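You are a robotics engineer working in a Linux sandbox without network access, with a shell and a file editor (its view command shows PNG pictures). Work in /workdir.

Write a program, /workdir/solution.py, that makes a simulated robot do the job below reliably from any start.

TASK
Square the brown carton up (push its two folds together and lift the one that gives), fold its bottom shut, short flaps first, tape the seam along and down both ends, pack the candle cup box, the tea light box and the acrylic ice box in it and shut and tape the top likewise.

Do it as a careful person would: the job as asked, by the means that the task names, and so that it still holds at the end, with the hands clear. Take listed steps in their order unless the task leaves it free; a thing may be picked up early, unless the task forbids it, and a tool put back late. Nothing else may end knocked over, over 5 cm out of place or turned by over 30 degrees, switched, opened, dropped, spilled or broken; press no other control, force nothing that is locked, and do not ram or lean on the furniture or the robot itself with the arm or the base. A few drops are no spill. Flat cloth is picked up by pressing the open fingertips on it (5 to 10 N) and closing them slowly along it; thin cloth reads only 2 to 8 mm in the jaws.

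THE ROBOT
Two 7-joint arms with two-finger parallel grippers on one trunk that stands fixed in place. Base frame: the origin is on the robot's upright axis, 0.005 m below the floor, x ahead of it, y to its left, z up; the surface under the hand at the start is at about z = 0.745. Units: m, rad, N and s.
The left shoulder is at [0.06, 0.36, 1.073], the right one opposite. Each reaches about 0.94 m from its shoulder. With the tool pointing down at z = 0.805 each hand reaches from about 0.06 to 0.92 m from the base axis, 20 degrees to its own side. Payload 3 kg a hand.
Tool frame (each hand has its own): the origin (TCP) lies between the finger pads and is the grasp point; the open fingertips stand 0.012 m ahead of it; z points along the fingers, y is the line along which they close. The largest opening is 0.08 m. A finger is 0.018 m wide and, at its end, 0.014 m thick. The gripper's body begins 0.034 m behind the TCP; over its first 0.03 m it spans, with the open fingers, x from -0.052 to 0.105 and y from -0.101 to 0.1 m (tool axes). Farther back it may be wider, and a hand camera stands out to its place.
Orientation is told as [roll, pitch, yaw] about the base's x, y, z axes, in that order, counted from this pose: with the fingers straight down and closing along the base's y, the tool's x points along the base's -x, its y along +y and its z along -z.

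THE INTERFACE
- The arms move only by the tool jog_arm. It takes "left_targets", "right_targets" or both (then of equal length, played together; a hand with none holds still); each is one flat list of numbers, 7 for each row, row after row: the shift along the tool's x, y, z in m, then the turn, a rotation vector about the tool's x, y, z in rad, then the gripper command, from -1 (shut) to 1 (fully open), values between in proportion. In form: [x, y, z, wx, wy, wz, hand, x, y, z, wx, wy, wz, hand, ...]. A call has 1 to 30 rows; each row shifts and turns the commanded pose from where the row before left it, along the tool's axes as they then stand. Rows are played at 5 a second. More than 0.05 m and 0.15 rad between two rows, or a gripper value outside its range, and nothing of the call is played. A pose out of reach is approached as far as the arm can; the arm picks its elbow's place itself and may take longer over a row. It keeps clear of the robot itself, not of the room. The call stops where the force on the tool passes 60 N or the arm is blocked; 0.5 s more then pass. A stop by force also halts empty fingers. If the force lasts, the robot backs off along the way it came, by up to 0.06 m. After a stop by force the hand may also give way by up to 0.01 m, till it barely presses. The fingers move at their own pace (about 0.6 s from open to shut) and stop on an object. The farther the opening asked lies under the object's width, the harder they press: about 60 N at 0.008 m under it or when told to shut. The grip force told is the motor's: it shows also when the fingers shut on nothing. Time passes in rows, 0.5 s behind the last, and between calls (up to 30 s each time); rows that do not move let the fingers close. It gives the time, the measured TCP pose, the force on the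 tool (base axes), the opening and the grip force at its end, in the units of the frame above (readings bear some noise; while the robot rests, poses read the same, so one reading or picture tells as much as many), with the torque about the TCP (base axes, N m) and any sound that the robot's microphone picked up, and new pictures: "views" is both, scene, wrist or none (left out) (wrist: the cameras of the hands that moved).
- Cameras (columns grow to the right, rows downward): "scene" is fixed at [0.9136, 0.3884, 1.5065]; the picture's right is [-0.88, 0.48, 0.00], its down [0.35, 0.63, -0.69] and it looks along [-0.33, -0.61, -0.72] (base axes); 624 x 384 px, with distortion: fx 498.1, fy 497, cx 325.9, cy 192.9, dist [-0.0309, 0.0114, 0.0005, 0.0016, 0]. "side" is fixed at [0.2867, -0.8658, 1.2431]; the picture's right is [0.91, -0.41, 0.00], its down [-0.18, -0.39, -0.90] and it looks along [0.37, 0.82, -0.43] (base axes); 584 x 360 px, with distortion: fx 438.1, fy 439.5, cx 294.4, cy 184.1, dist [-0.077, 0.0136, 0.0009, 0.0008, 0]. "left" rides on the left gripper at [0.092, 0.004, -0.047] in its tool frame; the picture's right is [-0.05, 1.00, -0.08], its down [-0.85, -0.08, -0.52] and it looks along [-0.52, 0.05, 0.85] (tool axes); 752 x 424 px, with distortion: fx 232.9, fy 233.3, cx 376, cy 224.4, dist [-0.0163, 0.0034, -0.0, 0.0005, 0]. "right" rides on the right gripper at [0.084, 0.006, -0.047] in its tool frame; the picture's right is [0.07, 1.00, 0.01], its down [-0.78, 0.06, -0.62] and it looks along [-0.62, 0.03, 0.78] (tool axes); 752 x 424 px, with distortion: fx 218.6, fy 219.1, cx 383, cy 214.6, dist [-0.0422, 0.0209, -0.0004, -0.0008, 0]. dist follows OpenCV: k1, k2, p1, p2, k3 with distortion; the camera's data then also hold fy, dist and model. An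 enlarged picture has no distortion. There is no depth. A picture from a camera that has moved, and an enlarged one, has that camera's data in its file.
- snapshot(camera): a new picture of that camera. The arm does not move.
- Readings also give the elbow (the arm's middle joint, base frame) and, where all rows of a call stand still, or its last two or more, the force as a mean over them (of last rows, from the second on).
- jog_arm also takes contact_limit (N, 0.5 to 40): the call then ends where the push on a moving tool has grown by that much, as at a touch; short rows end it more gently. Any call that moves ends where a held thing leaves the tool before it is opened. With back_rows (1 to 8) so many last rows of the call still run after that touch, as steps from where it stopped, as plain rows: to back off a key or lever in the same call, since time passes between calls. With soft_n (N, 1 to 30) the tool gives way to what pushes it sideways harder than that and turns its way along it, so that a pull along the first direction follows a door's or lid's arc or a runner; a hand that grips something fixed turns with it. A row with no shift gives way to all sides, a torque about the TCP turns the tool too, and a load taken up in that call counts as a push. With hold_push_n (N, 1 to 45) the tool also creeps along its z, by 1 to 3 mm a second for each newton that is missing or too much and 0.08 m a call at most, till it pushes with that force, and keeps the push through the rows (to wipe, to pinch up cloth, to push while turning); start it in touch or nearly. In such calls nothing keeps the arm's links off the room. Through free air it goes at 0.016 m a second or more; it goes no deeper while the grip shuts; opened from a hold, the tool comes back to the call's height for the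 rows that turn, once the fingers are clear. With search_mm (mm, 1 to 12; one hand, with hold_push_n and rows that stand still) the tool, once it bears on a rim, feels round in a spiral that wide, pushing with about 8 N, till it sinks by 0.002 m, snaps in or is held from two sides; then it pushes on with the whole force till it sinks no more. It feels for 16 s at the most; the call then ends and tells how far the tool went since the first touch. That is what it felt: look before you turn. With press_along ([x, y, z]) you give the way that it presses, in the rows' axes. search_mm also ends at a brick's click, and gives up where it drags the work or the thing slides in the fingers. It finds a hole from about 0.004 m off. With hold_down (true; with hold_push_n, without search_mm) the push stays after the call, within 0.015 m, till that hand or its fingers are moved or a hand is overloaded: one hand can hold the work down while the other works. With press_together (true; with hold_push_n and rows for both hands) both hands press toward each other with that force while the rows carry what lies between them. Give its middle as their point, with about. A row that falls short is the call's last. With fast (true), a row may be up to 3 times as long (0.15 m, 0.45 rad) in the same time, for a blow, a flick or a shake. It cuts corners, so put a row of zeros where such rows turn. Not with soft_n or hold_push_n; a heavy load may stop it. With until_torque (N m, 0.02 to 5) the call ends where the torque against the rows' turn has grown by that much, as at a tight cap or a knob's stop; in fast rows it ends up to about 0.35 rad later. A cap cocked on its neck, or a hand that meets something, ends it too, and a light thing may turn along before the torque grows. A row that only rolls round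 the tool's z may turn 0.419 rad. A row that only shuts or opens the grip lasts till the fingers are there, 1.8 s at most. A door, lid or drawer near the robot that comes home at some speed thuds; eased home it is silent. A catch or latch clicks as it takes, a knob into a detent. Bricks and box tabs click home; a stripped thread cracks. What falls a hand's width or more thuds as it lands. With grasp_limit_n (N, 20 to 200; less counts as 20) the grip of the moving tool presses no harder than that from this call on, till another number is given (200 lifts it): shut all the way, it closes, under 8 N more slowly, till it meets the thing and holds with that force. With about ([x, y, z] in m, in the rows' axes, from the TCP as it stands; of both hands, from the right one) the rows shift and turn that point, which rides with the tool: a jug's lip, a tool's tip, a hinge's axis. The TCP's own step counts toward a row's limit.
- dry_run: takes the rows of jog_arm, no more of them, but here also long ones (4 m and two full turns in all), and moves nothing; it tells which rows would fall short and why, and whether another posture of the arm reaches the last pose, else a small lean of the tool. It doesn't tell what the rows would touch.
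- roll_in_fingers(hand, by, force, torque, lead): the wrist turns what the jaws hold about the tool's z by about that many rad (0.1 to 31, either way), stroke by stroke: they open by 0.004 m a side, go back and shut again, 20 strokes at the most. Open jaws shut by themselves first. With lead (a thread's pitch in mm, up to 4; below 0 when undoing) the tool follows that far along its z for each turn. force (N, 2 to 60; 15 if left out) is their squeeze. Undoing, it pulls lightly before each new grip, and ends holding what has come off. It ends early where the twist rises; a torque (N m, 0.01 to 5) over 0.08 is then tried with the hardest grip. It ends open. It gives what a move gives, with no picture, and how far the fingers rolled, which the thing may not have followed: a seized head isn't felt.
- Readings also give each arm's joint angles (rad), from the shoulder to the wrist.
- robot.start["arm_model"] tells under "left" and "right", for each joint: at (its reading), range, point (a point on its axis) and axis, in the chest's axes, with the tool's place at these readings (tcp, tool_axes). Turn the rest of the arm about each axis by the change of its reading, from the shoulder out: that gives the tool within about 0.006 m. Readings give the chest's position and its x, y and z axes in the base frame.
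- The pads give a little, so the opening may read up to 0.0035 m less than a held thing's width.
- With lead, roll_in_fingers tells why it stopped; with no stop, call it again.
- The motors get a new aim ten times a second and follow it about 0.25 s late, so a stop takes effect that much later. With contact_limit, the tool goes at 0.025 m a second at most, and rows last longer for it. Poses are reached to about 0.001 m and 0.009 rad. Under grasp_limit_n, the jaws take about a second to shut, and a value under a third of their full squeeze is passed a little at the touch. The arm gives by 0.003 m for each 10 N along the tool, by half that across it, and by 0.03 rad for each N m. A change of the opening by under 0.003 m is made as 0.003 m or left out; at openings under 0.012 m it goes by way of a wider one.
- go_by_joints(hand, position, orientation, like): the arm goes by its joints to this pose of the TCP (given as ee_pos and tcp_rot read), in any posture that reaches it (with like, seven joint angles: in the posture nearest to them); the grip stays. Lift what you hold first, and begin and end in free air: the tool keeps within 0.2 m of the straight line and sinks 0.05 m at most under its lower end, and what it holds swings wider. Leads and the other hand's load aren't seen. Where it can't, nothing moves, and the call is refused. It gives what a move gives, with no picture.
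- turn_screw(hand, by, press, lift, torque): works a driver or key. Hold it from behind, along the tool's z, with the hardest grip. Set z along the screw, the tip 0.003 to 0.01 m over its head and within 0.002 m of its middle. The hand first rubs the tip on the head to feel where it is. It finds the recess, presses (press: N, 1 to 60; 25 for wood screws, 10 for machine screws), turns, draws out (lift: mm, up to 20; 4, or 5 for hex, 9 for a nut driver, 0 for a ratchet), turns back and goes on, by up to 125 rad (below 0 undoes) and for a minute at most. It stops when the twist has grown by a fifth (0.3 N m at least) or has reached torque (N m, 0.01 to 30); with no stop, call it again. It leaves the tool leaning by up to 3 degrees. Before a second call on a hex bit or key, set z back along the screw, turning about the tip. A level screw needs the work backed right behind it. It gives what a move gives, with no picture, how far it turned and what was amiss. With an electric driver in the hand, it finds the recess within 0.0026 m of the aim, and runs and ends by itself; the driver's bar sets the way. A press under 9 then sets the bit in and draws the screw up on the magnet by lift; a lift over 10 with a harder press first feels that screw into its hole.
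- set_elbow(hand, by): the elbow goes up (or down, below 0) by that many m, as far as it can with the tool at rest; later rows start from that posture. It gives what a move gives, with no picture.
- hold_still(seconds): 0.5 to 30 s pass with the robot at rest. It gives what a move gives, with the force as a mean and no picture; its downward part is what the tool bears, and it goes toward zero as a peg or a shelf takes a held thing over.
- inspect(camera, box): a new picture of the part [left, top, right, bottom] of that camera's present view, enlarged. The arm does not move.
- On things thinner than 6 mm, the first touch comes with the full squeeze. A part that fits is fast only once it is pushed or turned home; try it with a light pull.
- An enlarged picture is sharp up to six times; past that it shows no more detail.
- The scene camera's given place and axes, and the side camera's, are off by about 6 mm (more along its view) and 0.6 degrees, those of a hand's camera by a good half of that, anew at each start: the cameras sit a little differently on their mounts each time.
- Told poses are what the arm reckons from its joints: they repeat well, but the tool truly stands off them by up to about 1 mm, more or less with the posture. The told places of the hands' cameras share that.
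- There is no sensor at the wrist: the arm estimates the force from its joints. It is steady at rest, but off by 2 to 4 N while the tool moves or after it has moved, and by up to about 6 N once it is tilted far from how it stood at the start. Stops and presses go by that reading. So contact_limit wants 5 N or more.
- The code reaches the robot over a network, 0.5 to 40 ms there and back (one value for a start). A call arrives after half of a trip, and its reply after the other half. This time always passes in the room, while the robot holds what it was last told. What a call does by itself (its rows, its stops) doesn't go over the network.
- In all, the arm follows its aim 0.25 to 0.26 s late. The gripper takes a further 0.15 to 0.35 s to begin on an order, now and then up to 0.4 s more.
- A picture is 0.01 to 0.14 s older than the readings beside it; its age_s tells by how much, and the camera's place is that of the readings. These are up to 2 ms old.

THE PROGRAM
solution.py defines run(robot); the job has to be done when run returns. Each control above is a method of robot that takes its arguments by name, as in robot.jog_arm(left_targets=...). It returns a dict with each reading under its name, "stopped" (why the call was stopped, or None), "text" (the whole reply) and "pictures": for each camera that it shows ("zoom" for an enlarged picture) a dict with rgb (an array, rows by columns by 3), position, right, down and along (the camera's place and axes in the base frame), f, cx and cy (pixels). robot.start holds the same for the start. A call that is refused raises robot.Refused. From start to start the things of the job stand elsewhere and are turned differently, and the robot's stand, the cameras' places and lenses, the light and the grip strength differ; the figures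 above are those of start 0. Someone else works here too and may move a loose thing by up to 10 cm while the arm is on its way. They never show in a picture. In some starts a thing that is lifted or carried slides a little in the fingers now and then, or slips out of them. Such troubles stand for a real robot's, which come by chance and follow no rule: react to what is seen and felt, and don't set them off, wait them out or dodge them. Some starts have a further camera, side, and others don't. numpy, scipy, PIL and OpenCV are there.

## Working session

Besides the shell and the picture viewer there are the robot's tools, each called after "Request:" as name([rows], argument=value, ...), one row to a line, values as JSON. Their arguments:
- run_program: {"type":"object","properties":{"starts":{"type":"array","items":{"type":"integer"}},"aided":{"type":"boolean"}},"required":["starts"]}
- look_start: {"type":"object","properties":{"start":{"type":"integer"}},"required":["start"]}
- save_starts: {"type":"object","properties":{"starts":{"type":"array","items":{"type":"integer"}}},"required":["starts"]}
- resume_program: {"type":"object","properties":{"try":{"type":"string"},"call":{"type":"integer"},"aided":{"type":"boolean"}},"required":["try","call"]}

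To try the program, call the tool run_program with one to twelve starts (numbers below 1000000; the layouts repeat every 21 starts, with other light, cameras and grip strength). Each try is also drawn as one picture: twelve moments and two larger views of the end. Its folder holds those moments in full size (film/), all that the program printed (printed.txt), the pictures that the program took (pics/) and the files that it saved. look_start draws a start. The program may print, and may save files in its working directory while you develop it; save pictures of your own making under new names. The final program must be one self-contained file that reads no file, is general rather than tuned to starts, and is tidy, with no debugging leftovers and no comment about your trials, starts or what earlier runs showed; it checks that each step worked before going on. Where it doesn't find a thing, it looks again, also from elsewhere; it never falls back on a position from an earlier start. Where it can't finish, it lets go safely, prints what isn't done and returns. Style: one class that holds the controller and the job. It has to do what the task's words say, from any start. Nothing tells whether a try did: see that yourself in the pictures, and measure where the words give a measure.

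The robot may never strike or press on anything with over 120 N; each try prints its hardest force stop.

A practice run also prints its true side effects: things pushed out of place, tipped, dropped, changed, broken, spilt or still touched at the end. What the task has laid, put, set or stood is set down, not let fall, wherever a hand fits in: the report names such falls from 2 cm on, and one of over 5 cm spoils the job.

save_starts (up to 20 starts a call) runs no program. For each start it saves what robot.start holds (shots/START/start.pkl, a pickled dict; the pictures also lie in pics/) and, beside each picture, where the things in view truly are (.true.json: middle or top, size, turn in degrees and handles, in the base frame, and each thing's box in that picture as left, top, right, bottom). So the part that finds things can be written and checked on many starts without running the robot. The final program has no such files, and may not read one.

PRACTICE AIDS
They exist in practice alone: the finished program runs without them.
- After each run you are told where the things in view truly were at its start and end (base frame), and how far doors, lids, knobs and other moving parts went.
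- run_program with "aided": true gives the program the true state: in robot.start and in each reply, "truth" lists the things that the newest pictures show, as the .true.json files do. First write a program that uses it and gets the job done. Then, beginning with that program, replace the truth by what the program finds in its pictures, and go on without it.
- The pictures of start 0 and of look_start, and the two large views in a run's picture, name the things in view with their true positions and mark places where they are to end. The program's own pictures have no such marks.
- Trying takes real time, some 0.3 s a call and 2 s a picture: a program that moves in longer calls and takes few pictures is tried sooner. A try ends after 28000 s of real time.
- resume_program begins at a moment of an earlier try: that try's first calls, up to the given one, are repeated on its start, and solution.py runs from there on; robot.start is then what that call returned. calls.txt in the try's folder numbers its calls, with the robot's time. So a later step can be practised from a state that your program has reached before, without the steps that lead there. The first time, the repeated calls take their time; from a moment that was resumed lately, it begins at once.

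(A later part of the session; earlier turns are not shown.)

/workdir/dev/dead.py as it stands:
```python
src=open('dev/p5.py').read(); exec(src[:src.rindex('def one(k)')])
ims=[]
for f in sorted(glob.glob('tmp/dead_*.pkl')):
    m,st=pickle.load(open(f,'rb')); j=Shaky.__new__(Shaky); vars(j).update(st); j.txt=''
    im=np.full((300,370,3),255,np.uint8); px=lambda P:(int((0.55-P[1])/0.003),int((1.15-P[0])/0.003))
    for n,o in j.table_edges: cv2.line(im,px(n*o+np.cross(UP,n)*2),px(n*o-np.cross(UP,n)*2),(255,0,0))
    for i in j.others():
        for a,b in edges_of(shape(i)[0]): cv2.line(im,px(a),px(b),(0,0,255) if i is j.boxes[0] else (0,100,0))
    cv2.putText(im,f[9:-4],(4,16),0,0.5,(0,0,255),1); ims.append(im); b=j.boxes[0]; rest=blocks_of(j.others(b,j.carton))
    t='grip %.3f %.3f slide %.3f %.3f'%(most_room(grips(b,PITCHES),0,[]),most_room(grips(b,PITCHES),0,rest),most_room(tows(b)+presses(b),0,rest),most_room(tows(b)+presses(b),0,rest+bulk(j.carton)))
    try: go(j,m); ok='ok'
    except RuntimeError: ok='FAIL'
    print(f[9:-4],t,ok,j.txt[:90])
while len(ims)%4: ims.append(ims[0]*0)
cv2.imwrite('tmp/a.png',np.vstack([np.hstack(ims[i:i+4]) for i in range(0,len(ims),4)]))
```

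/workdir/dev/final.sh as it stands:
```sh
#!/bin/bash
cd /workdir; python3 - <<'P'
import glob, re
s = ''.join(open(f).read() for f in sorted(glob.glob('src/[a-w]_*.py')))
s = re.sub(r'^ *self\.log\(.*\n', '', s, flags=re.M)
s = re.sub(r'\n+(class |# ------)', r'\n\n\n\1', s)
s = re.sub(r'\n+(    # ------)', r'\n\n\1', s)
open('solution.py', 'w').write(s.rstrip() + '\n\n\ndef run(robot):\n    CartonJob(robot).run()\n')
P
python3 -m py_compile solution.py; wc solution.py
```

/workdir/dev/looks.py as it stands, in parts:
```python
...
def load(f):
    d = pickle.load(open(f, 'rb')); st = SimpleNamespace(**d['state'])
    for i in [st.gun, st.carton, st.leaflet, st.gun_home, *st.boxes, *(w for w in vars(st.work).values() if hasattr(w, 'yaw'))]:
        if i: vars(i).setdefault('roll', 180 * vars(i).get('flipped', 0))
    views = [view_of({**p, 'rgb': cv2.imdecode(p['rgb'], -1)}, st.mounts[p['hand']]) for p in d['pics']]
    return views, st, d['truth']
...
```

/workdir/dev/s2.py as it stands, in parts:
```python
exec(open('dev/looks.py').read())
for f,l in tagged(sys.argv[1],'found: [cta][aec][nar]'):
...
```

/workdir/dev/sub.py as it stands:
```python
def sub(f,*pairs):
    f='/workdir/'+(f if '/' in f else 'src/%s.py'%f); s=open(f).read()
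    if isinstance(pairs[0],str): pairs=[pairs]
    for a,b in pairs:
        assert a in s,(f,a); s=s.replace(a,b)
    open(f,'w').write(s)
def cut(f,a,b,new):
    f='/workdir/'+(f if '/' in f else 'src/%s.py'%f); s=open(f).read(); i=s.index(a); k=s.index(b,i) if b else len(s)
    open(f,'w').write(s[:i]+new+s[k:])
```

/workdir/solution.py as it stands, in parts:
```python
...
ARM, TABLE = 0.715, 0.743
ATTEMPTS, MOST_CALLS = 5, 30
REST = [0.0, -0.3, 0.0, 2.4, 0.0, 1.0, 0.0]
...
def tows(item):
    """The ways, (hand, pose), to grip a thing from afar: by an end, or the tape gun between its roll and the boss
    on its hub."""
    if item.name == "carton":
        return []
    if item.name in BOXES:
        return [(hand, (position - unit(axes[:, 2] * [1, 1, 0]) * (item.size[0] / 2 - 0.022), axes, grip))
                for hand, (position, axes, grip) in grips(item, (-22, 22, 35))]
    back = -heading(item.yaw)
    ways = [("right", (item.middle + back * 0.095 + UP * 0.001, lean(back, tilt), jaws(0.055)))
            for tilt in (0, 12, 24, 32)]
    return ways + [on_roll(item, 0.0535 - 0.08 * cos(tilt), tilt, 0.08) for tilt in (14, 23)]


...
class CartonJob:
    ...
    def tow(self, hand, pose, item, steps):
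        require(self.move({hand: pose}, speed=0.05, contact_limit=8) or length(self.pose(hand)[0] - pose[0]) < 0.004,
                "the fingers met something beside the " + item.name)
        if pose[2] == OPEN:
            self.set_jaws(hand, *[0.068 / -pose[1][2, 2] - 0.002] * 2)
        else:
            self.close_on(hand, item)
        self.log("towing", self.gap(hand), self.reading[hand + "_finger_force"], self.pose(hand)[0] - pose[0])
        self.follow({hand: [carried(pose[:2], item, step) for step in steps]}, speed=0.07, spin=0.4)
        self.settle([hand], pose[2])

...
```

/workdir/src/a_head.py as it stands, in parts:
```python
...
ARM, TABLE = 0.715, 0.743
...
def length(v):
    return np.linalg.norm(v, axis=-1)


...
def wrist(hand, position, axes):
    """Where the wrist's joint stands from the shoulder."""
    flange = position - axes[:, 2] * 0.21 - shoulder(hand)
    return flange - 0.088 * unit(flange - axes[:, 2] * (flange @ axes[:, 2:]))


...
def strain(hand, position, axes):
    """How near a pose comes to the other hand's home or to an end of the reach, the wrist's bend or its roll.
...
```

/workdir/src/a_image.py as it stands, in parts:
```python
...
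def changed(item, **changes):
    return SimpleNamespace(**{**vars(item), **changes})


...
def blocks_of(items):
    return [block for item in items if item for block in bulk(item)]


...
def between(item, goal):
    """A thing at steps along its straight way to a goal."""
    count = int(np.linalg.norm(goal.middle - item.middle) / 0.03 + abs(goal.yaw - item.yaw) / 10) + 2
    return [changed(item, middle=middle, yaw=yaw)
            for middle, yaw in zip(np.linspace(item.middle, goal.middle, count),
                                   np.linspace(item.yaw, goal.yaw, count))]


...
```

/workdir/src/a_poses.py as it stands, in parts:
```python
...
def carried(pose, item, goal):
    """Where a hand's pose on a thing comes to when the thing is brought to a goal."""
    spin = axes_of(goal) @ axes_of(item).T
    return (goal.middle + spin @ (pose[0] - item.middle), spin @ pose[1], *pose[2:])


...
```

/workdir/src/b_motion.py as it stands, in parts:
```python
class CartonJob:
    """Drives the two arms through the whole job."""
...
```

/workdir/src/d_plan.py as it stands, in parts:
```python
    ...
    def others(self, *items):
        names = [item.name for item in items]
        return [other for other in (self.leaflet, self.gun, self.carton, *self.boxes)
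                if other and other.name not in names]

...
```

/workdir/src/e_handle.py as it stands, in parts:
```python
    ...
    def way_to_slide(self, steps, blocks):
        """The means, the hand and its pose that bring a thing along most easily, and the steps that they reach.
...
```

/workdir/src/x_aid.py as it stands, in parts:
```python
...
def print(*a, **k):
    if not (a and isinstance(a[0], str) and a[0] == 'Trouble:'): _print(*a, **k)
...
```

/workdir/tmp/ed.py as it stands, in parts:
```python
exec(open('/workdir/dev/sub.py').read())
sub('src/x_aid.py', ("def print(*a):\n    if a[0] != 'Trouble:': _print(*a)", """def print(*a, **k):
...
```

View /workdir/tmp/a.png

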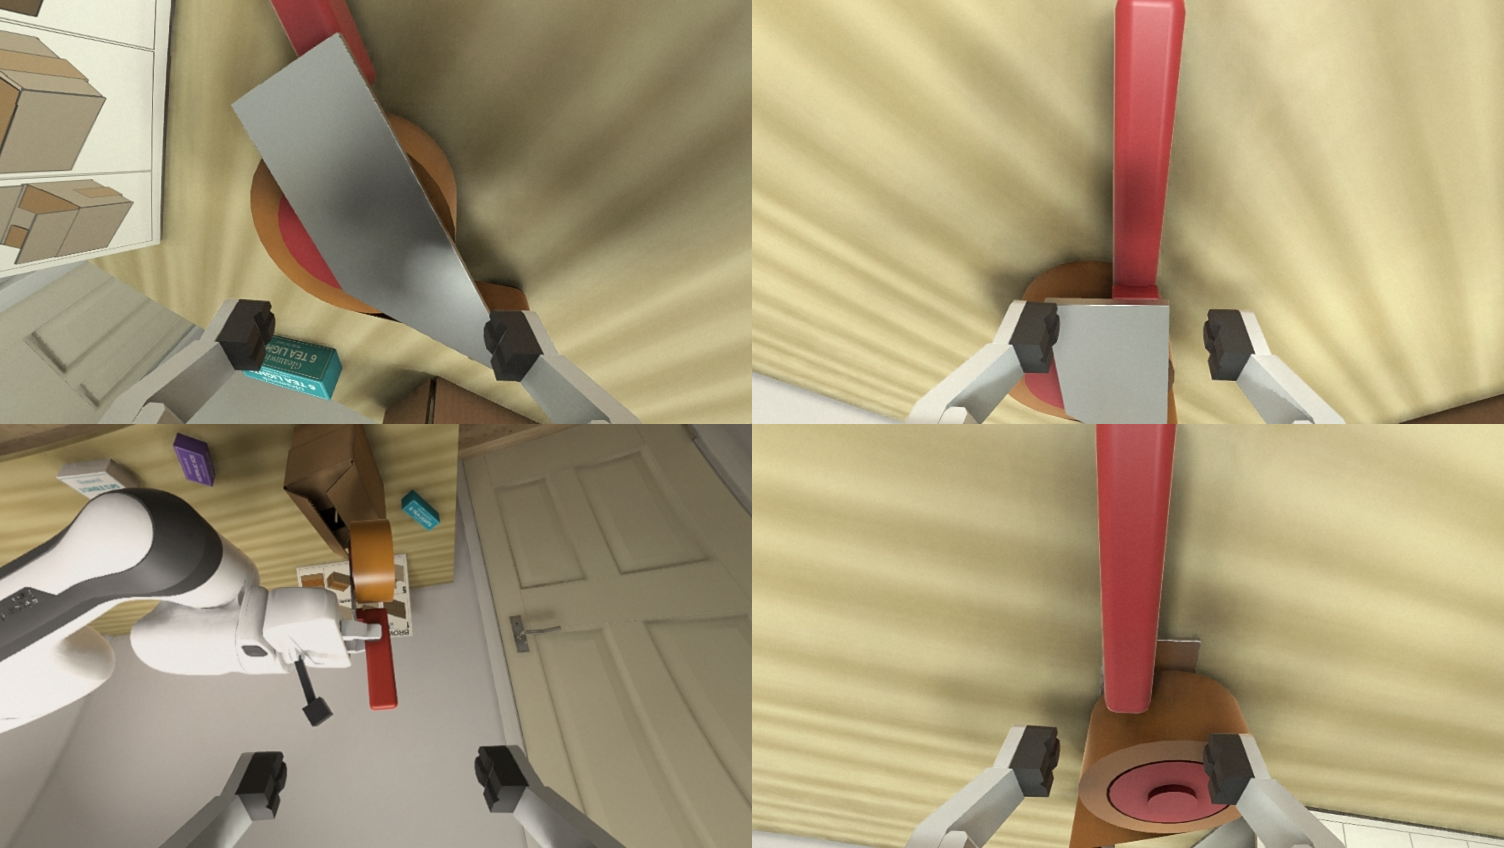

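```bash
cd /workdir && for f in $(grep -l "its limit at" runs/1[0-3]*/log.txt); do echo $f; grep -B1 "its limit at" $f | sed 's/  */ /g' | cut -c1-120 | head -4; done; sed -n 517,522p runs/138_start180/calls.txt; python3 - <<'E'
exec(open('dev/looks.py').read())
v,st,t=load('runs/138_start180/look_517.pkl')
j=CartonJob.__new__(CartonJob); j.__dict__.update(vars(st))
home=changed(j.gun_home)
d,h,pose,steps=j.way_to_slide(between(j.gun,home),blocks_of(j.others(j.gun)))
for s in steps:
    p=carried(pose,j.gun,s); print(p[0],strain(h,*p[:2]),length(wrist(h,*p[:2]))/ARM)
print(np.degrees(np.arccos(-pose[1][2,2])), home.middle)
E
```

```text
runs/101_start78/log.txt
60 approach: carton off [ 1. -1. -2.] yaw 0.0 ang 2.0 | there off [ 5. -3. -2.] yaw -0.4 ang 2.0 | gain 0.00 support 0.2
 [63] ['stopped in row 5 (left hand): the force on the tool passed its limit at 60 N (the readings are from after the st
runs/110_start76/log.txt
 [367] ['right hand out of reach, approached as far as the arm can: row 1 (row 1: the arm is stretched; short by 0.007 m
 [368] ['right hand out of reach, approached as far as the arm can: row 1 (row 1: the arm is stretched; short by 0.008 m
370 trouble: L[-0.8 3.4 -2.7] R[5.6 0.4 0.2] | th 87.1 bb=50 fb=37 lb=88 rb=89 mid [ 0.533 -0.138 0.86 ] yaw -107.9 T [ 
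TROUBLE require:76 < follow:878 < move:887 < bring_carton:1622 < restore_carton:1629 stopped in row 2 (right hand): the 
runs/118_start119/log.txt
 [72] ['stopped in row 4 (right hand']
 [73] ['stopped in row 9 (right hand): the force on the tool passed its limit at 110 N (the readings are from after the 
73 trouble: L[-0.2 -2.3 -0.7] R[-0.9 -0.6 3.4] | 
TROUBLE require:79 < follow:917 < drag:1281 < spy:2048 < slide:1304 < lay_out:1488 < open_up:1495 stopped in row 9 (righ
runs/126_start143/log.txt
77 approach: carton at [ 0.533 -0.171 0.734] -233.2 ang 2.0 | there at [ 0.537 -0.167 0.734] -233.2 ang 2.0 | gain 0.00 
 [80] ['stopped in row 5 (left hand): the force on the tool passed its limit at 60 N (the readings are from after the st
runs/135_start156/log.txt
 [126] ['stopped in row 6 (right hand']
 [127] ['stopped in row 3 (right hand): the force on the tool passed its limit at 60 N (the readings are from after the 
runs/138_start180/log.txt
519 towing: 0.0708 9.0 [0.0002 0.0006 0.0016] L[-0.4 1.8 -0.1] R[-1.9 0.4 8. ] | 
 [520] ['stopped in row 10 (right hand): the force on the tool passed its limit at 60 N (the readings are from after the
517 1383.8 s jog_arm
518 1386.7 s jog_arm
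519 1389.2 s jog_arm
520 1391.8 s jog_arm
521 1393.0 s jog_arm
522 1394.7 s jog_arm
[ 0.7636 -0.4439  0.7998] 0.810552918783556 0.810552918783556
[ 0.7888 -0.4404  0.7998] 0.8446022317059002 0.8446022317059002
[ 0.814  -0.4369  0.7998] 0.8787592431746197 0.8787592431746197
[ 0.8392 -0.4333  0.7998] 0.9130131946615972 0.9130131946615972
[ 0.8644 -0.4298  0.7998] 0.9473547196234603 0.9473547196234603
[ 0.8896 -0.4263  0.7998] 0.981775630125409 0.981775630125409
14.0 [ 0.9066 -0.5068  0.7733]
```

```bash
cd /workdir && cat > tmp/e.py <<'E'
exec(open('dev/sub.py').read())
sub('a_head','ATTEMPTS, MOST_CALLS = 5, 30','ATTEMPTS, MOST_CALLS = 10, 30')
sub('a_poses','for tilt in (14, 23)]','for tilt in (14, 23) if not item.roll]')
sub('e_handle','[carried(pose[:2], item, step) for step in steps]}, speed=0.07','[carried(self.pose(hand), item, step) for step in steps]}, speed=0.07')
E
python3 tmp/e.py; dev/final.sh; awk 'length>120' solution.py; wc -l solution.py; python3 dev/dead.py; OMP_NUM_THREADS=1 python3 dev/smoke.py; cp solution.py old/final_ctx22a.py; (time OMP_NUM_THREADS=1 timeout 280 python3 dev/p1.py) 2>&1 | grep -c ""
```

```text
  2116  13385 111655 solution.py
2116 solution.py
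101_8_1_1 grip 0.024 -0.030 slide -0.005 -0.022 FAIL  !the acrylic ice box cannot be got at !the acrylic ice box cannot be got at !the acrylic 
73_1_2_0 grip 0.208 0.020 slide 0.020 0.020 FAIL  !the tape gun cannot be got at !the tape gun cannot be got at !the tape gun cannot be got
99_8_1_1 grip -0.027 -0.027 slide -0.015 -0.015 FAIL  !the acrylic ice box cannot be got at !the acrylic ice box cannot be got at !the acrylic 
The carton is packed, shut and taped.
509 calls
25
```

```bash
cd /workdir && (OMP_NUM_THREADS=1 nice python3 dev/p1.py > tmp/p1.txt 2>&1; OMP_NUM_THREADS=1 nice python3 dev/p4.py > tmp/p4.txt 2>&1) > /dev/null 2>&1 &
sleep 1; echo started
```

```text
started
```

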